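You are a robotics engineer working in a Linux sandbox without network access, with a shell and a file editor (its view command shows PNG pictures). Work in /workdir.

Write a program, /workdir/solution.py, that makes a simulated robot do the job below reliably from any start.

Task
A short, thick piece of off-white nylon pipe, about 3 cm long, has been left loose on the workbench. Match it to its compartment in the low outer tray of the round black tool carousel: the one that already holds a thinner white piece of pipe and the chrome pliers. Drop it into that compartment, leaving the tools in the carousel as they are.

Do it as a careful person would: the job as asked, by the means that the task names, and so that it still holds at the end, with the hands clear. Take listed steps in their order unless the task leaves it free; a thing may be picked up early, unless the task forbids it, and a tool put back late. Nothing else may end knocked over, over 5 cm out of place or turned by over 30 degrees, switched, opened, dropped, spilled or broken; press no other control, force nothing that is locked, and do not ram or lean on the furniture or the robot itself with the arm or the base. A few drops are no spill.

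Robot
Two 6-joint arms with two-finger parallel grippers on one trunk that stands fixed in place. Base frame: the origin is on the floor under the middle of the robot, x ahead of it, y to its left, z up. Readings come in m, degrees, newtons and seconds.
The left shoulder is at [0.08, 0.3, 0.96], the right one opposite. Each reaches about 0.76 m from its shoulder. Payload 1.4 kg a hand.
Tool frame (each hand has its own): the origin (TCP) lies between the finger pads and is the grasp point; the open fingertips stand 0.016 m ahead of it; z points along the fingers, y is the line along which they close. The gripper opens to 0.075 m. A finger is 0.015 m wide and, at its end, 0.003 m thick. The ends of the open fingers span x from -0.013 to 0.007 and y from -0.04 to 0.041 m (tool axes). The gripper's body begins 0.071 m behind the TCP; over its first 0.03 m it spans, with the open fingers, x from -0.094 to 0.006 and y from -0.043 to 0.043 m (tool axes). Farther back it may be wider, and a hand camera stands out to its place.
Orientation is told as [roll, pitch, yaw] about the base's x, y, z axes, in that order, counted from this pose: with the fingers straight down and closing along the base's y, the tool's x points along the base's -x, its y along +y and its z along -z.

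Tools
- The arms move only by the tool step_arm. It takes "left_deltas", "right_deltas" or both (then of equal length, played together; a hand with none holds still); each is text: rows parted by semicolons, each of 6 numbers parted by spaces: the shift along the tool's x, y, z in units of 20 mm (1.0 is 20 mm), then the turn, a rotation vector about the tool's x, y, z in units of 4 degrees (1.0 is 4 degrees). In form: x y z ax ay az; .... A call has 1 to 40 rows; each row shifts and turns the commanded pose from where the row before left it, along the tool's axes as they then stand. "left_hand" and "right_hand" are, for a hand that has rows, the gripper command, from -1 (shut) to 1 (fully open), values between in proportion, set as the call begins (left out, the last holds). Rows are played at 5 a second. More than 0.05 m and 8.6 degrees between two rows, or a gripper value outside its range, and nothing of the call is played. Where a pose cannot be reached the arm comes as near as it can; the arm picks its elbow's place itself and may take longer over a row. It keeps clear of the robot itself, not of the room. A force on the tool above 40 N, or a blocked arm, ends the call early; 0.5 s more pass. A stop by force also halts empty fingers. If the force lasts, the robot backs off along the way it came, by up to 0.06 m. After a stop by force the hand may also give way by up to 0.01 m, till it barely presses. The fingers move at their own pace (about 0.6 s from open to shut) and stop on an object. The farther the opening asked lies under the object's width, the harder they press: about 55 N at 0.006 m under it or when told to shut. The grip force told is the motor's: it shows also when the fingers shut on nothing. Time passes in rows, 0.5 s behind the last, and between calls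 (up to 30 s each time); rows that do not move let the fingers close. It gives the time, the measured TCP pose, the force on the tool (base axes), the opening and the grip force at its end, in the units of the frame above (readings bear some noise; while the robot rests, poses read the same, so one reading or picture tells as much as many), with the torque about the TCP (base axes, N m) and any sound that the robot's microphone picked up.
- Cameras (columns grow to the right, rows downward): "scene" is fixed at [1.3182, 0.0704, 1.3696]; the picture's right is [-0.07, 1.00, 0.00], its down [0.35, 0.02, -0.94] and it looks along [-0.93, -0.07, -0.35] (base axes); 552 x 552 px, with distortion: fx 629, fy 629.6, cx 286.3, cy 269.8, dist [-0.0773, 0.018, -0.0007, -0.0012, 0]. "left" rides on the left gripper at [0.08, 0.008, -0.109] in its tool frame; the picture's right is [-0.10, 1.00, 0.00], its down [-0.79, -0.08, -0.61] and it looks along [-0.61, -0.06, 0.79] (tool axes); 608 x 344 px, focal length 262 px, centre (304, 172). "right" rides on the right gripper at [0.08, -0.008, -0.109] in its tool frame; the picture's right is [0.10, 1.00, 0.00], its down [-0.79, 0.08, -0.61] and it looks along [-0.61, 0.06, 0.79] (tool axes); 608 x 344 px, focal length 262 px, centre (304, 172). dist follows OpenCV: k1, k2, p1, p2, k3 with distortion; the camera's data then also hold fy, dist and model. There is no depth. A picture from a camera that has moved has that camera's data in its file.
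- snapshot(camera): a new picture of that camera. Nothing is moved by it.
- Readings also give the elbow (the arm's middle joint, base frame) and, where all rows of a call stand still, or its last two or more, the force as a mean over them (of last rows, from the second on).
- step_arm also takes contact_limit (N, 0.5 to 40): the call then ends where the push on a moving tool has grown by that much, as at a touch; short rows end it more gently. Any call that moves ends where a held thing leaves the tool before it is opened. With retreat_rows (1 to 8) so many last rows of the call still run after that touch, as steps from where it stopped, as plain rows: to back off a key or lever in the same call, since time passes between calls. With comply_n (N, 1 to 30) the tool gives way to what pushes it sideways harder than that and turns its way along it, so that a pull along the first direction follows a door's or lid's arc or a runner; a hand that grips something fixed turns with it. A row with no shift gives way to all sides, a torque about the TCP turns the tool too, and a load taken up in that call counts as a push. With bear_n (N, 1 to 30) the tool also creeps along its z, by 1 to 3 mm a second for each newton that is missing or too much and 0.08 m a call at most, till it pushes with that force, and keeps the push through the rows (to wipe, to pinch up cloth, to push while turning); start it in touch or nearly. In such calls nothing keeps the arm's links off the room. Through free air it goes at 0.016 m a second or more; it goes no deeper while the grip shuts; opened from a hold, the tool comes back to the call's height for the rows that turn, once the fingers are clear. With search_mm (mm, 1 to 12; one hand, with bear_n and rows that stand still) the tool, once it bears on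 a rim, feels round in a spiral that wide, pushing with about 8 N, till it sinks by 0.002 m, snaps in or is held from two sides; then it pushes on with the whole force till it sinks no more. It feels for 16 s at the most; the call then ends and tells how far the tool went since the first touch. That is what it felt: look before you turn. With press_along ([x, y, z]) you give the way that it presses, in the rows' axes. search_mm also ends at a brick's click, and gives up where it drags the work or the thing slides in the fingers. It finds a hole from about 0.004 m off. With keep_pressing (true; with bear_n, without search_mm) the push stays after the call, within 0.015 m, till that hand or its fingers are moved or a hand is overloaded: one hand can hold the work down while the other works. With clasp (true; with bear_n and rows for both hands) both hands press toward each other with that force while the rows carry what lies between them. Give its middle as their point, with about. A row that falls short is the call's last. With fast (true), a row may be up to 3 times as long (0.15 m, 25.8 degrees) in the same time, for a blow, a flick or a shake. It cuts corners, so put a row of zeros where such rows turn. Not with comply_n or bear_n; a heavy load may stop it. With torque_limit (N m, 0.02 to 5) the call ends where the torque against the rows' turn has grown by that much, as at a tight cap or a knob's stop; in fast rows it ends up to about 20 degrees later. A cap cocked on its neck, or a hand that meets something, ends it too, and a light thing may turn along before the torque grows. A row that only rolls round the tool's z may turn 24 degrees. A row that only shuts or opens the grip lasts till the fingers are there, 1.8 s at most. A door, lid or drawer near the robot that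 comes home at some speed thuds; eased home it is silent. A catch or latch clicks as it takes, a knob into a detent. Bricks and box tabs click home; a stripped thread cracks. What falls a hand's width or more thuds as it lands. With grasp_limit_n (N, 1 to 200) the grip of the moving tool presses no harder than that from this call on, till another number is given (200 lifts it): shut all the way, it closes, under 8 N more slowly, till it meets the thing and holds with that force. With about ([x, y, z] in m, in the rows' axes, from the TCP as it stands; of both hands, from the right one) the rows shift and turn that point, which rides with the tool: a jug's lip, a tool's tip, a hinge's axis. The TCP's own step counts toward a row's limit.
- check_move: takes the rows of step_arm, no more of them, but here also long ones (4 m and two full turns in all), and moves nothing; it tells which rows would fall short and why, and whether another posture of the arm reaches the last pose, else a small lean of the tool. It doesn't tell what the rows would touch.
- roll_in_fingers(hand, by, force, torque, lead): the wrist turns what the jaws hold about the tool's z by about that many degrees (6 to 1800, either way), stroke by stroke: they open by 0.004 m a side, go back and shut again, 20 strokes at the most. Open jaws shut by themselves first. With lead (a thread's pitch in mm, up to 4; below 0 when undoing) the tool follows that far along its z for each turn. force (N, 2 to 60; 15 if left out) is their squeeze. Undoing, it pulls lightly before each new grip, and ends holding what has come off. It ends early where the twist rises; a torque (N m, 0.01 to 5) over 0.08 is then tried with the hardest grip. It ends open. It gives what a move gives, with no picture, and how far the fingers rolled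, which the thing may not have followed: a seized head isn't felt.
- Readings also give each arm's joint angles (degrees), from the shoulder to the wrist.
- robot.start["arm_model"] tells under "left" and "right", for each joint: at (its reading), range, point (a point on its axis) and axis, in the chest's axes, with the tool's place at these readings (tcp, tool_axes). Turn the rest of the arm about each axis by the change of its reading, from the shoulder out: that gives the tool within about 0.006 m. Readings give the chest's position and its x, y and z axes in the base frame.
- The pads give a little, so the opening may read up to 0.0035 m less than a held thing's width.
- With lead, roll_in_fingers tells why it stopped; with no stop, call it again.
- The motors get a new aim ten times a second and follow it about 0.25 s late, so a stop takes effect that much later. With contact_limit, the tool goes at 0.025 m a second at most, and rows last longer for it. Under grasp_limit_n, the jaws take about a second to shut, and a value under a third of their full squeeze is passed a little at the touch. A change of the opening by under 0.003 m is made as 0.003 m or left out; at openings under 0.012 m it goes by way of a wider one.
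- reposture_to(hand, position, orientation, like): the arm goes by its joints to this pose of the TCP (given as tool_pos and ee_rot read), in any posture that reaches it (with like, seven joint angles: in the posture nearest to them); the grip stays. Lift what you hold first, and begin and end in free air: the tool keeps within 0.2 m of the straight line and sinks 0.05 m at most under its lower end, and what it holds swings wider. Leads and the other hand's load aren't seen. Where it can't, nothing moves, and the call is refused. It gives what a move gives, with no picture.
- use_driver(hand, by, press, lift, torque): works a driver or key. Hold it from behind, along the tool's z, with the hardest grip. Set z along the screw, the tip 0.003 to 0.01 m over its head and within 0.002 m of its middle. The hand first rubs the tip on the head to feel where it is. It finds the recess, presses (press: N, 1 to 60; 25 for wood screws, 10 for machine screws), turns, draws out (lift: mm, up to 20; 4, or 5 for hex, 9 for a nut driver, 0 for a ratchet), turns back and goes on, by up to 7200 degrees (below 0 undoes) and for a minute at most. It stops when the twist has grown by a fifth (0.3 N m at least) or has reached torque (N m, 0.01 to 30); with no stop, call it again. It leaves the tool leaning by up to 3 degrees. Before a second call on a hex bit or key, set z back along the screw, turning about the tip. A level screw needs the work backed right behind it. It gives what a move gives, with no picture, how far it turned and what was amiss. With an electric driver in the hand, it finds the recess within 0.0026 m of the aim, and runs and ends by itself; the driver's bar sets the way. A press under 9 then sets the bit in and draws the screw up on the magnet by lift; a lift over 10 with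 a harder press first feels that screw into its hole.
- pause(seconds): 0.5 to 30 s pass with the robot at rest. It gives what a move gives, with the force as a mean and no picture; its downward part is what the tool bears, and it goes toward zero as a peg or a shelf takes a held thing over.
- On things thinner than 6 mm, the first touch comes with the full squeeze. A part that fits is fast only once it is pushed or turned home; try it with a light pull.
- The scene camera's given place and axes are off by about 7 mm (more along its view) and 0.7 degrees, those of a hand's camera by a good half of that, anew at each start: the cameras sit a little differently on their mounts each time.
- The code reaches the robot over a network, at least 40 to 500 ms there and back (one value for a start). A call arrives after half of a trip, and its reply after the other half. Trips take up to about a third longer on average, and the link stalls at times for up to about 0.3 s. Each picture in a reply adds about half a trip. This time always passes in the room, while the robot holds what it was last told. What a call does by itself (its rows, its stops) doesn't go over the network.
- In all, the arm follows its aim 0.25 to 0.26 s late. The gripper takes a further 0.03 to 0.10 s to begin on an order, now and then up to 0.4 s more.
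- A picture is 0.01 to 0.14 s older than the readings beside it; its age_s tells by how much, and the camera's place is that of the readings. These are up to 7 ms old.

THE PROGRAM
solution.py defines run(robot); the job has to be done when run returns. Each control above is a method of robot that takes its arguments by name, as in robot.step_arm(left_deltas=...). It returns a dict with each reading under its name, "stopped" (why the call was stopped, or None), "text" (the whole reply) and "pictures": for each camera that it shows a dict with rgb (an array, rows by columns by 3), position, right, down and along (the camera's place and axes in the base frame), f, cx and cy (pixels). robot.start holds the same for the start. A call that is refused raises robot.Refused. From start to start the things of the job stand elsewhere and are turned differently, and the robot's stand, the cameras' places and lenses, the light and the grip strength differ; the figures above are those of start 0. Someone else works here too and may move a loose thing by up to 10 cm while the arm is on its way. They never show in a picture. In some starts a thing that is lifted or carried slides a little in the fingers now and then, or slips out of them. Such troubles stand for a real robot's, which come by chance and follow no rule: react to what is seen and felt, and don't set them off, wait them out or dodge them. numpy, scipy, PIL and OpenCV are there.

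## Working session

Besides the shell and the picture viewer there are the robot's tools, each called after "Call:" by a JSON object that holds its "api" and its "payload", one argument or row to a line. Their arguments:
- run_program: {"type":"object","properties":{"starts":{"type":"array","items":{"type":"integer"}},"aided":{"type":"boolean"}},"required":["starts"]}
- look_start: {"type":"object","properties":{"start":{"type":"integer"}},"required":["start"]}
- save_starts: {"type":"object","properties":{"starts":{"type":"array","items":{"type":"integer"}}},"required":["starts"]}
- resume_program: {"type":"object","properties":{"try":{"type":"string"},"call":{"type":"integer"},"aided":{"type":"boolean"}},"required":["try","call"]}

Start 0 reads:
time_s: 0.0
left_tool_pos: [0.3966, 0.2996, 0.8853]
left_ee_rot: [0.5, 0.1, -0.6]
left_contact_force: [-0.4, -0.5, 0.7]
left_ft_torque: [-0.02, -0.02, 0.0]
left_width: 0.0749
left_grasp_force: 0.1
left_joint angles: [0.4, 26.7, 0.0, 93.2, 60.2, 90.5, -0.3]
left_elbow: [0.199, 0.2991, 1.1961]
right_tool_pos: [0.3981, -0.2988, 0.8843]
right_ee_rot: [0.3, -0.2, 0.4]
right_contact_force: [0.3, 0.3, 0.2]
right_ft_torque: [0.01, -0.02, 0.01]
right_width: 0.0749
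right_grasp_force: 0.1
right_joint angles: [0.1, 26.8, 0.0, 93.2, 59.7, 89.7, -0.3]
right_elbow: [0.199, -0.3001, 1.196]
chest position: [-0.0001, 0.0001, 0.9601]
chest axes: [[1.0, 0.0, 0.0], [0.0, 1.0, 0.0], [0.0, 0.0, 1.0]]
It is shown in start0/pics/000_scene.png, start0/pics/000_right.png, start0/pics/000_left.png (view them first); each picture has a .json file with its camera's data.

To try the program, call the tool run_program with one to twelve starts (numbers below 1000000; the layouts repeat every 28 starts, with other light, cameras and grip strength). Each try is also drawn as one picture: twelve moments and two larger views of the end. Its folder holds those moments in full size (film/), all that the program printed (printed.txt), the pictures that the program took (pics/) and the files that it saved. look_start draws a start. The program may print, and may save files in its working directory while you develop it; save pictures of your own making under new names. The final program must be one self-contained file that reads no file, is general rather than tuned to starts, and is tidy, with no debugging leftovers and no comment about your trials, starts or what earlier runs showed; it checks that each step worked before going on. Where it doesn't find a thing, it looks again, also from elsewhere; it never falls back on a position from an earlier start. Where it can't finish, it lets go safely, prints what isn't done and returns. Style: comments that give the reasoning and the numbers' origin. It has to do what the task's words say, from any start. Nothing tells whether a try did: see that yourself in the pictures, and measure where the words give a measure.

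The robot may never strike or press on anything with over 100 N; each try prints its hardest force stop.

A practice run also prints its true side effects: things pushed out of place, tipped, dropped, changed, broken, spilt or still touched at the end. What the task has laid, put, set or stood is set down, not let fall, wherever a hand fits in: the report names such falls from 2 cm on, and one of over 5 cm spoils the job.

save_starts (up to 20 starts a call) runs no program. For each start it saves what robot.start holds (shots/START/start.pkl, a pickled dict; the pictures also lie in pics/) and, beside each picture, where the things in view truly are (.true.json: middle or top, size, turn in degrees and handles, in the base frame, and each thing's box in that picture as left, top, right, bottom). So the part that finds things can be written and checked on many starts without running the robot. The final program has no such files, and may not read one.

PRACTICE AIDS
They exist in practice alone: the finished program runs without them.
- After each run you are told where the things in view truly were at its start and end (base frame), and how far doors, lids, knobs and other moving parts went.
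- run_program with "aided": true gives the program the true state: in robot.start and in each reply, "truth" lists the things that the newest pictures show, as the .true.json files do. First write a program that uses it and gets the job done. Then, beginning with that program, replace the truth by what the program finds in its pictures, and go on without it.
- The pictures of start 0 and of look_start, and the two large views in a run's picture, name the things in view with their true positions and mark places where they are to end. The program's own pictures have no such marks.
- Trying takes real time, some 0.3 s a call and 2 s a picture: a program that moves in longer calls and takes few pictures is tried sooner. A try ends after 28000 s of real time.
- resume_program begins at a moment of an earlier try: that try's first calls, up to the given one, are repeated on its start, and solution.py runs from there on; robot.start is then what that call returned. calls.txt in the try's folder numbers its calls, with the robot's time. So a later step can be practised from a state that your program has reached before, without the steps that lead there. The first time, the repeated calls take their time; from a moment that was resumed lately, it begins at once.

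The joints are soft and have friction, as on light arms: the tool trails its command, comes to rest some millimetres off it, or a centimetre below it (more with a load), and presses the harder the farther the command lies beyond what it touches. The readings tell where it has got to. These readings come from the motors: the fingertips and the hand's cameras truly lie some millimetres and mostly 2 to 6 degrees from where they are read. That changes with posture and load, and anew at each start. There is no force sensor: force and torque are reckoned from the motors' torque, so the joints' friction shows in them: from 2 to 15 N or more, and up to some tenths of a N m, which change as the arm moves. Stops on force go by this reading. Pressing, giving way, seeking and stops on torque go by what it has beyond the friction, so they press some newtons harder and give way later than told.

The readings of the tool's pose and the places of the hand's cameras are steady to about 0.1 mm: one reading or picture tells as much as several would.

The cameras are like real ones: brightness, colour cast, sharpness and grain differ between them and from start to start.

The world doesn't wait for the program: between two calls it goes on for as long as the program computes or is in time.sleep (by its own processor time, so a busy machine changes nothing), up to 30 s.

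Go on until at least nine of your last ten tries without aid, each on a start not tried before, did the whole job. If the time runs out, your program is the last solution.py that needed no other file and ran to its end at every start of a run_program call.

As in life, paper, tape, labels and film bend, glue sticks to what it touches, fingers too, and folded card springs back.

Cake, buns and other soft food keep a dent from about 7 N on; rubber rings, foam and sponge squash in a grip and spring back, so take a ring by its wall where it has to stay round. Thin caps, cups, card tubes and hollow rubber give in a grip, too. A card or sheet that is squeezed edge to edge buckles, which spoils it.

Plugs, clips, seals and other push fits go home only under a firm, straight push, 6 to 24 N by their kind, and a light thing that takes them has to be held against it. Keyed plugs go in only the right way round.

```bash
cd /workdir; ls -laR . | head -50; cat start0/pics/*.json; nproc; python3 -c "import cv2, scipy, numpy; print(cv2.__version__, scipy.__version__, numpy.__version__)"; pip list 2>/dev/null
```

```text
.:
total 16
drwxr-xr-x  4 agent agent 4096 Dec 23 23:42 .
drwxr-xr-x 22 root  root  4096 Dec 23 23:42 ..
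drwxr-xr-x  2 agent agent 4096 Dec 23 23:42 pics
drwxr-xr-x  3 agent agent 4096 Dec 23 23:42 start0

./pics:
total 8
drwxr-xr-x 2 agent agent 4096 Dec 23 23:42 .
drwxr-xr-x 4 agent agent 4096 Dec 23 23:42 ..

./start0:
total 12
drwxr-xr-x 3 agent agent 4096 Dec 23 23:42 .
drwxr-xr-x 4 agent agent 4096 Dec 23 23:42 ..
drwxr-xr-x 2 agent agent 4096 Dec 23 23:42 pics

./start0/pics:
total 904
drwxr-xr-x 2 agent agent   4096 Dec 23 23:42 .
drwxr-xr-x 3 agent agent   4096 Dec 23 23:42 ..
-rw-r--r-- 1 agent agent    198 Jan  1  1970 000_left.json
-rw-r--r-- 1 agent agent 258317 Jan  1  1970 000_left.png
-rw-r--r-- 1 agent agent    198 Jan  1  1970 000_right.json
-rw-r--r-- 1 agent agent 252280 Jan  1  1970 000_right.png
-rw-r--r-- 1 agent agent    277 Jan  1  1970 000_scene.json
-rw-r--r-- 1 agent agent 385421 Jan  1  1970 000_scene.png
{"position": [0.3157, 0.3078, 0.9948], "right": [0.1086, 0.9941, 0.0092], "down": [0.7869, -0.0917, 0.6103], "along": [0.6075, -0.059, -0.7922], "f": 261.6, "cx": 304.0, "cy": 172.0, "age_s": 0.046}{"position": [0.3187, -0.3074, 0.993], "right": [-0.1041, 0.9945, 0.0057], "down": [0.7841, 0.0784, 0.6155], "along": [0.6118, 0.0685, -0.7881], "f": 261.6, "cx": 304.0, "cy": 172.0, "age_s": 0.018}{"position": [1.3182, 0.0704, 1.3696], "right": [-0.0699, 0.9976, 0.0], "down": [0.3525, 0.0247, -0.9355], "along": [-0.9332, -0.0654, -0.3534], "f": 629.0, "cx": 286.3, "cy": 269.8, "fy": 629.6, "dist": [-0.0773, 0.018, -0.0007, -0.0012, 0], "model": "radial", "age_s": 0.022}2
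4.12.0 1.16.1 2.3.5
```

View /workdir/start0/pics/000_scene.png

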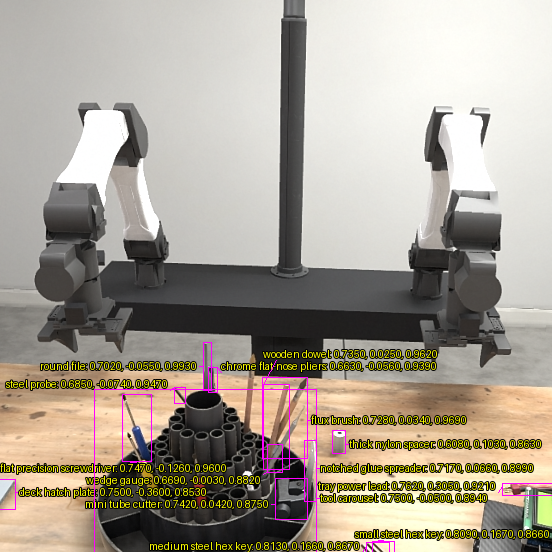

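View /workdir/start0/pics/000_right.png

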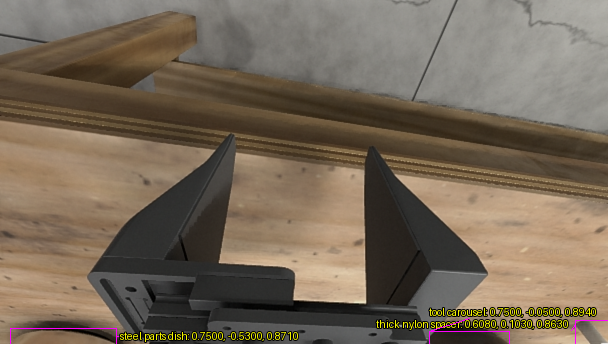

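View /workdir/start0/pics/000_left.png

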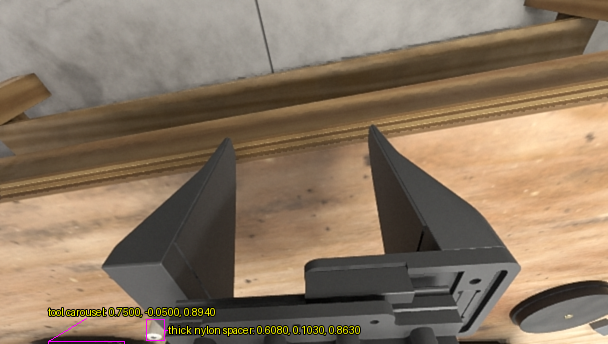

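Call:
{"api": "save_starts", "payload": {
  "starts": [0,1,2,3,4,5,6,7,8,9,10,11,12,13,14,15,16,17,18,19]
}}

```text
shots/0: start.pkl, pics/000_scene.true.json, pics/000_right.true.json, pics/000_left.true.json
shots/1: start.pkl, pics/000_scene.true.json, pics/000_right.true.json, pics/000_left.true.json
shots/2: start.pkl, pics/000_scene.true.json, pics/000_right.true.json, pics/000_left.true.json
shots/3: start.pkl, pics/000_scene.true.json, pics/000_right.true.json, pics/000_left.true.json
shots/4: start.pkl, pics/000_scene.true.json, pics/000_right.true.json, pics/000_left.true.json
shots/5: start.pkl, pics/000_scene.true.json, pics/000_right.true.json, pics/000_left.true.json
shots/6: start.pkl, pics/000_scene.true.json, pics/000_right.true.json, pics/000_left.true.json
shots/7: start.pkl, pics/000_scene.true.json, pics/000_right.true.json, pics/000_left.true.json
shots/8: start.pkl, pics/000_scene.true.json, pics/000_right.true.json, pics/000_left.true.json
shots/9: start.pkl, pics/000_scene.true.json, pics/000_right.true.json, pics/000_left.true.json
shots/10: start.pkl, pics/000_scene.true.json, pics/000_right.true.json, pics/000_left.true.json
shots/11: start.pkl, pics/000_scene.true.json, pics/000_right.true.json, pics/000_left.true.json
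shots/12: start.pkl, pics/000_scene.true.json, pics/000_right.true.json, pics/000_left.true.json
shots/13: start.pkl, pics/000_scene.true.json, pics/000_right.true.json, pics/000_left.true.json
shots/14: start.pkl, pics/000_scene.true.json, pics/000_right.true.json, pics/000_left.true.json
shots/15: start.pkl, pics/000_scene.true.json, pics/000_right.true.json, pics/000_left.true.json
shots/16: start.pkl, pics/000_scene.true.json, pics/000_right.true.json, pics/000_left.true.json
shots/17: start.pkl, pics/000_scene.true.json, pics/000_right.true.json, pics/000_left.true.json
shots/18: start.pkl, pics/000_scene.true.json, pics/000_right.true.json, pics/000_left.true.json
shots/19: start.pkl, pics/000_scene.true.json, pics/000_right.true.json, pics/000_left.true.json
```

Call:
{"api": "save_starts", "payload": {
  "starts": [20,21,22,23,24,25,26,27]
}}

```text
shots/20: start.pkl, pics/000_scene.true.json, pics/000_right.true.json, pics/000_left.true.json
shots/21: start.pkl, pics/000_scene.true.json, pics/000_right.true.json, pics/000_left.true.json
shots/22: start.pkl, pics/000_scene.true.json, pics/000_right.true.json, pics/000_left.true.json
shots/23: start.pkl, pics/000_scene.true.json, pics/000_right.true.json, pics/000_left.true.json
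shots/24: start.pkl, pics/000_scene.true.json, pics/000_right.true.json, pics/000_left.true.json
shots/25: start.pkl, pics/000_scene.true.json, pics/000_right.true.json, pics/000_left.true.json
shots/26: start.pkl, pics/000_scene.true.json, pics/000_right.true.json, pics/000_left.true.json
shots/27: start.pkl, pics/000_scene.true.json, pics/000_right.true.json, pics/000_left.true.json
```

```bash
cd /workdir; cat shots/0/pics/000_scene.true.json; echo; python3 -c "
import pickle
s=pickle.load(open('shots/0/start.pkl','rb'))
for k,v in s.items():
    if k=='pictures':
        for c,p in v.items(): print(c,{a:(b if a!='rgb' else b.shape) for a,b in p.items()})
    else: print(k,repr(v))
"; free -g; python3 -V; python3 -c "import torch" ; python3 -c "import sklearn"; python3 -c "import matplotlib"; python3 -c "import numba"; which gcc g++ cc clang; python3 -c "import sys; print(sys.path)"
```

```text
{"time_s": 0.0, "things": [{"name": "thick nylon spacer", "centre": [0.608, 0.103, 0.863], "size": [0.016, 0.016, 0.027], "yaw": 41.0, "tilt": 0, "foot_top_z": [0.85, 0.877], "box": [332, 430, 345, 453]}, {"name": "deck hatch plate", "centre": [0.75, -0.36, 0.853], "size": [0.12, 0.07, 0.006], "yaw": -90.0, "tilt": 0, "foot_top_z": [0.85, 0.856], "box": [-3, 479, 15, 509]}, {"name": "chrome flat-nose pliers", "centre": [0.663, -0.056, 0.939], "size": [0.011, 0.02, 0.149], "yaw": -87.0, "tilt": 12, "foot_top_z": [0.864, 1.014], "box": [208, 367, 217, 392]}, {"name": "tray power lead", "centre": [0.762, 0.305, 0.921], "moves": "turns", "axis": [0.04, -0.02, 1.0], "pivot": [0.762, 0.332, 0.922], "now": 0.0, "shut_open": [0.0, -25.0], "box": [502, 483, 556, 495]}, {"name": "steel probe", "centre": [0.685, -0.074, 0.947], "size": [0.004, 0.004, 0.085], "yaw": 117.0, "tilt": 32, "foot_top_z":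 [0.91, 0.984], "box": [174, 387, 185, 403]}, {"name": "flat precision screwdriver", "centre": [0.747, -0.126, 0.96], "size": [0.009, 0.009, 0.1], "yaw": 115.0, "tilt": 15, "foot_top_z": [0.91, 1.01], "box": [122, 394, 151, 461]}, {"name": "notched glue spreader", "centre": [0.717, 0.066, 0.899], "size": [0.022, 0.001, 0.072], "yaw": -163.0, "tilt": 7, "foot_top_z": [0.863, 0.935], "box": [304, 440, 316, 501]}, {"name": "round file", "centre": [0.702, -0.055, 0.993], "size": [0.008, 0.008, 0.121], "yaw": 115.0, "tilt": 0, "foot_top_z": [0.933, 1.054], "box": [203, 342, 211, 390]}, {"name": "wedge gauge", "centre": [0.669, -0.003, 0.882], "size": [0.057, 0.063, 0.038], "yaw": -65.0, "tilt": 0, "foot_top_z": [0.863, 0.901], "box": [267, 444, 282, 472]}, {"name": "steel parts dish", "centre": [0.75, -0.53, 0.871], "size": [0.15, 0.146, 0.042], "yaw": -90.0, "tilt": 0, "foot_top_z": [0.85, 0.892]}, {"name": "mini tube cutter", "centre": [0.742, 0.042, 0.875], "size": [0.047, 0.05, 0.024], "yaw": -65.0, "tilt": 0, "foot_top_z": [0.863, 0.887], "box": [275, 478, 307, 519]}, {"name": "tool carousel", "centre": [0.75, -0.05, 0.894], "handles": [[0.644, -0.111, 0.884]], "moves": "turns", "axis": [0.0, 0.0, 1.0], "pivot": [0.75, -0.05, 0.857], "now": 0.0, "shut_open": [0.0, 360.0], "box": [94, 389, 316, 561]}, {"name": "flux brush", "centre": [0.728, 0.034, 0.969], "size": [0.007, 0.007, 0.125], "yaw": 115.0, "tilt": 24, "foot_top_z": [0.91, 1.028], "box": [262, 377, 307, 458]}, {"name": "wooden dowel", "centre": [0.735, 0.025, 0.962], "size": [0.006, 0.006, 0.11], "yaw": 114.0, "tilt": 25, "foot_top_z": [0.91, 1.014], "box": [263, 384, 289, 469]}, {"name": "small steel hex key", "centre": [0.809, 0.167, 0.866], "size": [0.02, 0.022, 0.076], "yaw": -54.0, "tilt": 90, "foot_top_z":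 [0.855, 0.877], "box": [372, 541, 394, 561]}, {"name": "medium steel hex key", "centre": [0.813, 0.166, 0.867], "size": [0.025, 0.024, 0.085], "yaw": -54.0, "tilt": 90, "foot_top_z": [0.855, 0.879], "box": [366, 542, 389, 561]}]}
stopped None
text 'time_s: 0.0\nleft_tool_pos: [0.3966, 0.2996, 0.8853]\nleft_ee_rot: [0.5, 0.1, -0.6]\nleft_contact_force: [-0.4, -0.5, 0.7]\nleft_ft_torque: [-0.02, -0.02, 0.0]\nleft_width: 0.0749\nleft_grasp_force: 0.1\nleft_joint angles: [0.4, 26.7, 0.0, 93.2, 60.2, 90.5, -0.3]\nleft_elbow: [0.199, 0.2991, 1.1961]\nright_tool_pos: [0.3981, -0.2988, 0.8843]\nright_ee_rot: [0.3, -0.2, 0.4]\nright_contact_force: [0.3, 0.3, 0.2]\nright_ft_torque: [0.01, -0.02, 0.01]\nright_width: 0.0749\nright_grasp_force: 0.1\nright_joint angles: [0.1, 26.8, 0.0, 93.2, 59.7, 89.7, -0.3]\nright_elbow: [0.199, -0.3001, 1.196]\nchest position: [-0.0001, 0.0001, 0.9601]\nchest axes: [[1.0, 0.0, 0.0], [0.0, 1.0, 0.0], [0.0, 0.0, 1.0]]'
time_s 0.0
left_tool_pos [0.3966, 0.2996, 0.8853]
left_ee_rot [0.5, 0.1, -0.6]
left_contact_force [-0.4, -0.5, 0.7]
left_ft_torque [-0.02, -0.02, 0.0]
left_width 0.0749
left_grasp_force 0.1
left_joint angles [0.4, 26.7, 0.0, 93.2, 60.2, 90.5, -0.3]
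left_elbow [0.199, 0.2991, 1.1961]
right_tool_pos [0.3981, -0.2988, 0.8843]
right_ee_rot [0.3, -0.2, 0.4]
right_contact_force [0.3, 0.3, 0.2]
right_ft_torque [0.01, -0.02, 0.01]
right_width 0.0749
right_grasp_force 0.1
right_joint angles [0.1, 26.8, 0.0, 93.2, 59.7, 89.7, -0.3]
right_elbow [0.199, -0.3001, 1.196]
chest position [-0.0001, 0.0001, 0.9601]
chest axes [[1.0, 0.0, 0.0], [0.0, 1.0, 0.0], [0.0, 0.0, 1.0]]
scene {'position': array([1.3182, 0.0704, 1.3696]), 'right': array([-0.0699,  0.9976,  0.    ]), 'down': array([ 0.3525,  0.0247, -0.9355]), 'along': array([-0.9332, -0.0654, -0.3534]), 'f': 629.0, 'cx': 286.3, 'cy': 269.8, 'fy': 629.6, 'dist': array([-0.0773,  0.018 , -0.0007, -0.0012,  0.    ]), 'model': 'radial', 'age_s': 0.022, 'rgb': (552, 552, 3)}
right {'position': array([ 0.3187, -0.3074,  0.993 ]), 'right': array([-0.1041,  0.9945,  0.0057]), 'down': array([0.7841, 0.0784, 0.6155]), 'along': array([ 0.6118,  0.0685, -0.7881]), 'f': 261.6, 'cx': 304.0, 'cy': 172.0, 'age_s': 0.018, 'rgb': (344, 608, 3)}
left {'position': array([0.3157, 0.3078, 0.9948]), 'right': array([0.1086, 0.9941, 0.0092]), 'down': array([ 0.7869, -0.0917,  0.6103]), 'along': array([ 0.6075, -0.059 , -0.7922]), 'f': 261.6, 'cx': 304.0, 'cy': 172.0, 'age_s': 0.046, 'rgb': (344, 608, 3)}
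arm_model {'left': {'at': [0.37, 26.72, 0.0, 93.21, 60.16, 90.51, -0.25], 'range': [[-148.0, 173.0], [-88.0, 118.0], [0.0, 0.0], [2.0, 175.0], [-88.0, 88.0], [2.0, 178.0], [-118.0, 118.0]], 'point': [[0.06, 0.3, -0.0409], [0.08, 0.2998, 0.0], [0.08, 0.2998, 0.0], [0.1987, 0.2991, 0.2358], [0.441, 0.2975, 0.1655], [0.4803, 0.2973, 0.0915], [0.4408, 0.2979, 0.0562]], 'axis': [[0.0, 0.0, -1.0], [0.0064, 1.0, 0.0], [0.0, 0.0, 0.0], [0.0064, 1.0, 0.0], [0.0064, 1.0, 0.0], [1.0, -0.0064, -0.0016], [0.0016, -0.0089, 1.0]], 'slides': [False, False, False, False, False, False, False], 'tcp': [0.3966, 0.2995, -0.0747], 'tool_axes': [[-0.9999, 0.0108, 0.0017], [0.0108, 0.9999, 0.0088], [-0.0016, 0.0089, -1.0]]}, 'right': {'at': [0.09, 26.82, 0.0, 93.22, 59.74, 89.69, -0.31], 'range': [[-148.0, 173.0], [-88.0, 118.0], [0.0, 0.0], [2.0, 175.0], [-88.0, 88.0], [2.0, 178.0], [-118.0, 118.0]], 'point': [[0.06, -0.3, -0.0409], [0.08, -0.2999, 0.0], [0.08, -0.2999, 0.0], [0.1991, -0.2998, 0.2356], [0.4412, -0.2994, 0.1649], [0.481, -0.2993, 0.0911], [0.4416, -0.2992, 0.0556]], 'axis': [[0.0, 0.0, 1.0], [-0.0015, 1.0, 0.0], [0.0, 0.0, 0.0], [-0.0015, 1.0, 0.0], [-0.0015, 1.0, 0.0], [-1.0, -0.0015, -0.0038], [0.0038, 0.0055, -1.0]], 'slides': [False, False, False, False, False, False, False], 'tcp': [0.3981, -0.2988, -0.0756], 'tool_axes': [[-1.0, -0.007, -0.0039], [-0.007, 1.0, 0.0054], [0.0038, 0.0055, -1.0]]}}
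               total        used        free      shared  buff/cache   available
Mem:               3           0           3           0           0           3
Swap:              0           0           0
Python 3.13.15
  File "<string>", line 1, in <module>
    import torch
ModuleNotFoundError: No module named 'torch'
Traceback (most recent call last):
  File "<string>", line 1, in <module>
    import sklearn
ModuleNotFoundError: No module named 'sklearn'
Traceback (most recent call last):
  File "<string>", line 1, in <module>
    import matplotlib
ModuleNotFoundError: No module named 'matplotlib'
Traceback (most recent call last):
  File "<string>", line 1, in <module>
    import numba
ModuleNotFoundError: No module named 'numba'
which: no gcc in (/usr/local/sbin:/usr/local/bin:/usr/sbin:/usr/bin:/sbin:/bin)
which: no g++ in (/usr/local/sbin:/usr/local/bin:/usr/sbin:/usr/bin:/sbin:/bin)
which: no cc in (/usr/local/sbin:/usr/local/bin:/usr/sbin:/usr/bin:/sbin:/bin)
which: no clang in (/usr/local/sbin:/usr/local/bin:/usr/sbin:/usr/bin:/sbin:/bin)
```

```bash
cd /workdir; mkdir -p w; python3 -c "
import pickle,cv2,numpy as np
ims=[]
for i in range(28):
    s=pickle.load(open(f'shots/{i}/start.pkl','rb'))
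    im=s['pictures']['scene']['rgb'][:,:,::-1].copy()
    print(i,im.shape,s['pictures']['scene']['position'],s['pictures']['scene']['along'],s['pictures']['scene']['f'],s['pictures']['left']['f'],s['pictures']['left']['rgb'].shape, s['chest position'], s['left_tool_pos'])
    im=cv2.resize(im,(552,552))[250:]
    cv2.putText(im,str(i),(10,30),0,1,(0,0,255),2)
    ims.append(im)
ims+= [ims[0]*0]*2
for k in range(2):
    cv2.imwrite(f'w/sc{k}.png',np.vstack([np.hstack(ims[k*15+r*3:k*15+r*3+3]) for r in range(5)]))
"
```

```text
0 (552, 552, 3) [1.3182 0.0704 1.3696] [-0.9332 -0.0654 -0.3534] 629.0 261.6 (344, 608, 3) [-0.0001, 0.0001, 0.9601] [0.3966, 0.2996, 0.8853]
1 (552, 552, 3) [-0.1478  0.9259  1.5627] [ 0.4749 -0.7731 -0.4204] 695.0 261.6 (344, 608, 3) [-0.0, -0.0001, 0.9599] [0.3967, 0.3024, 0.8849]
2 (552, 552, 3) [ 1.0712 -0.4219  1.4002] [-0.7982  0.3855 -0.4629] 543.3 261.6 (344, 608, 3) [0.0, -0.0001, 0.96] [0.3979, 0.2991, 0.8858]
3 (552, 552, 3) [ 1.1159 -0.2736  1.2619] [-0.9182  0.3042 -0.2536] 504.6 261.6 (344, 608, 3) [0.0001, 0.0001, 0.9601] [0.3955, 0.2978, 0.8891]
4 (552, 552, 3) [ 0.9291 -0.6669  1.2647] [-0.5258  0.8176 -0.2345] 562.3 261.6 (344, 608, 3) [-0.0001, -0.0001, 0.9599] [0.3934, 0.2974, 0.8924]
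5 (552, 552, 3) [ 1.1984 -0.2748  1.3773] [-0.8685  0.271  -0.415 ] 552.3 261.6 (344, 608, 3) [0.0001, -0.0003, 0.96] [0.3983, 0.3003, 0.8847]
6 (552, 552, 3) [ 0.5863 -0.7595  1.3836] [-0.1409  0.9031 -0.4057] 575.8 261.6 (344, 608, 3) [-0.0, 0.0001, 0.96] [0.3968, 0.2976, 0.8851]
7 (552, 552, 3) [ 0.2004 -0.7536  1.2823] [ 0.4504  0.8414 -0.2988] 526.3 261.6 (344, 608, 3) [0.0001, -0.0001, 0.9599] [0.3981, 0.2996, 0.8852]
8 (552, 552, 3) [ 1.0428 -0.5979  1.3627] [-0.7274  0.5785 -0.3692] 586.4 261.6 (344, 608, 3) [0.0001, 0.0, 0.9601] [0.3966, 0.3024, 0.885]
9 (552, 552, 3) [ 1.2473 -0.1056  1.3445] [-0.9346  0.1035 -0.3404] 582.6 261.6 (344, 608, 3) [0.0001, -0.0, 0.9601] [0.3936, 0.2992, 0.8895]
10 (552, 552, 3) [ 0.9279 -1.006   1.355 ] [-0.4737  0.8403 -0.2635] 695.0 261.6 (344, 608, 3) [-0.0, -0.0001, 0.9599] [0.3936, 0.2999, 0.8922]
11 (552, 552, 3) [ 1.0473 -0.8962  1.4836] [-0.569   0.7308 -0.3771] 695.0 261.6 (344, 608, 3) [0.0001, 0.0001, 0.9599] [0.3972, 0.3019, 0.8847]
12 (552, 552, 3) [1.2583 0.0233 1.2988] [-0.9611 -0.0251 -0.2749] 577.8 261.6 (344, 608, 3) [-0.0002, -0.0001, 0.9599] [0.3982, 0.2997, 0.8854]
13 (552, 552, 3) [ 0.5444 -0.7524  1.3694] [-0.1469  0.9176 -0.3693] 598.1 261.6 (344, 608, 3) [-0.0, -0.0001, 0.9598] [0.3937, 0.2997, 0.8878]
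14 (552, 552, 3) [ 0.64   -1.1179  1.484 ] [-0.0813  0.9332 -0.35  ] 695.0 261.6 (344, 608, 3) [-0.0001, 0.0, 0.96] [0.3976, 0.303, 0.8861]
15 (552, 552, 3) [ 0.8364 -0.7418  1.2747] [-0.4081  0.874  -0.2638] 529.2 261.6 (344, 608, 3) [-0.0001, 0.0, 0.96] [0.3982, 0.3026, 0.8862]
16 (552, 552, 3) [ 0.7907 -0.6239  1.412 ] [-0.4912  0.7422 -0.456 ] 565.2 261.6 (344, 608, 3) [0.0001, 0.0001, 0.96] [0.3973, 0.3004, 0.8852]
17 (552, 552, 3) [0.1517 0.7709 1.3573] [ 0.1809 -0.9104 -0.3721] 544.9 261.6 (344, 608, 3) [-0.0001, 0.0, 0.9603] [0.3968, 0.3004, 0.8853]
18 (552, 552, 3) [ 0.9945 -0.534   1.3263] [-0.7597  0.5628 -0.3257] 560.2 261.6 (344, 608, 3) [0.0, 0.0, 0.96] [0.3978, 0.3001, 0.8856]
19 (552, 552, 3) [ 1.2202 -0.2621  1.2267] [-0.9464  0.2694 -0.1783] 569.9 261.6 (344, 608, 3) [-0.0001, -0.0001, 0.96] [0.3983, 0.302, 0.886]
20 (552, 552, 3) [ 1.3021 -0.1726  1.2456] [-0.9652  0.1731 -0.1959] 596.3 261.6 (344, 608, 3) [-0.0001, 0.0, 0.96] [0.397, 0.3008, 0.8849]
21 (552, 552, 3) [1.2553 0.0331 1.2752] [-0.9723 -0.0347 -0.2311] 607.7 261.6 (344, 608, 3) [0.0001, -0.0001, 0.96] [0.3985, 0.2995, 0.8851]
22 (552, 552, 3) [ 1.183  -0.2934  1.2795] [-0.9162  0.3134 -0.2499] 575.0 261.6 (344, 608, 3) [-0.0, 0.0, 0.9599] [0.3974, 0.2977, 0.8856]
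23 (552, 552, 3) [ 0.6349 -0.7717  1.4108] [-0.1161  0.9061 -0.4069] 639.9 261.6 (344, 608, 3) [0.0001, -0.0, 0.9599] [0.3966, 0.3014, 0.8858]
24 (552, 552, 3) [ 1.1944 -0.0973  1.3602] [-0.9183  0.0998 -0.3831] 557.4 261.6 (344, 608, 3) [0.0001, 0.0002, 0.9601] [0.398, 0.2977, 0.8853]
25 (552, 552, 3) [0.5166 0.7575 1.3987] [-0.1053 -0.9281 -0.3571] 666.1 261.6 (344, 608, 3) [-0.0001, -0.0002, 0.96] [0.3968, 0.3, 0.885]
26 (552, 552, 3) [ 0.9341 -0.5585  1.3695] [-0.7128  0.5629 -0.4183] 527.7 261.6 (344, 608, 3) [0.0, 0.0, 0.96] [0.3961, 0.3026, 0.8875]
27 (552, 552, 3) [ 1.3604 -0.1633  1.2719] [-0.9617  0.1515 -0.2286] 603.6 261.6 (344, 608, 3) [-0.0001, 0.0002, 0.9601] [0.397, 0.3029, 0.8853]
```

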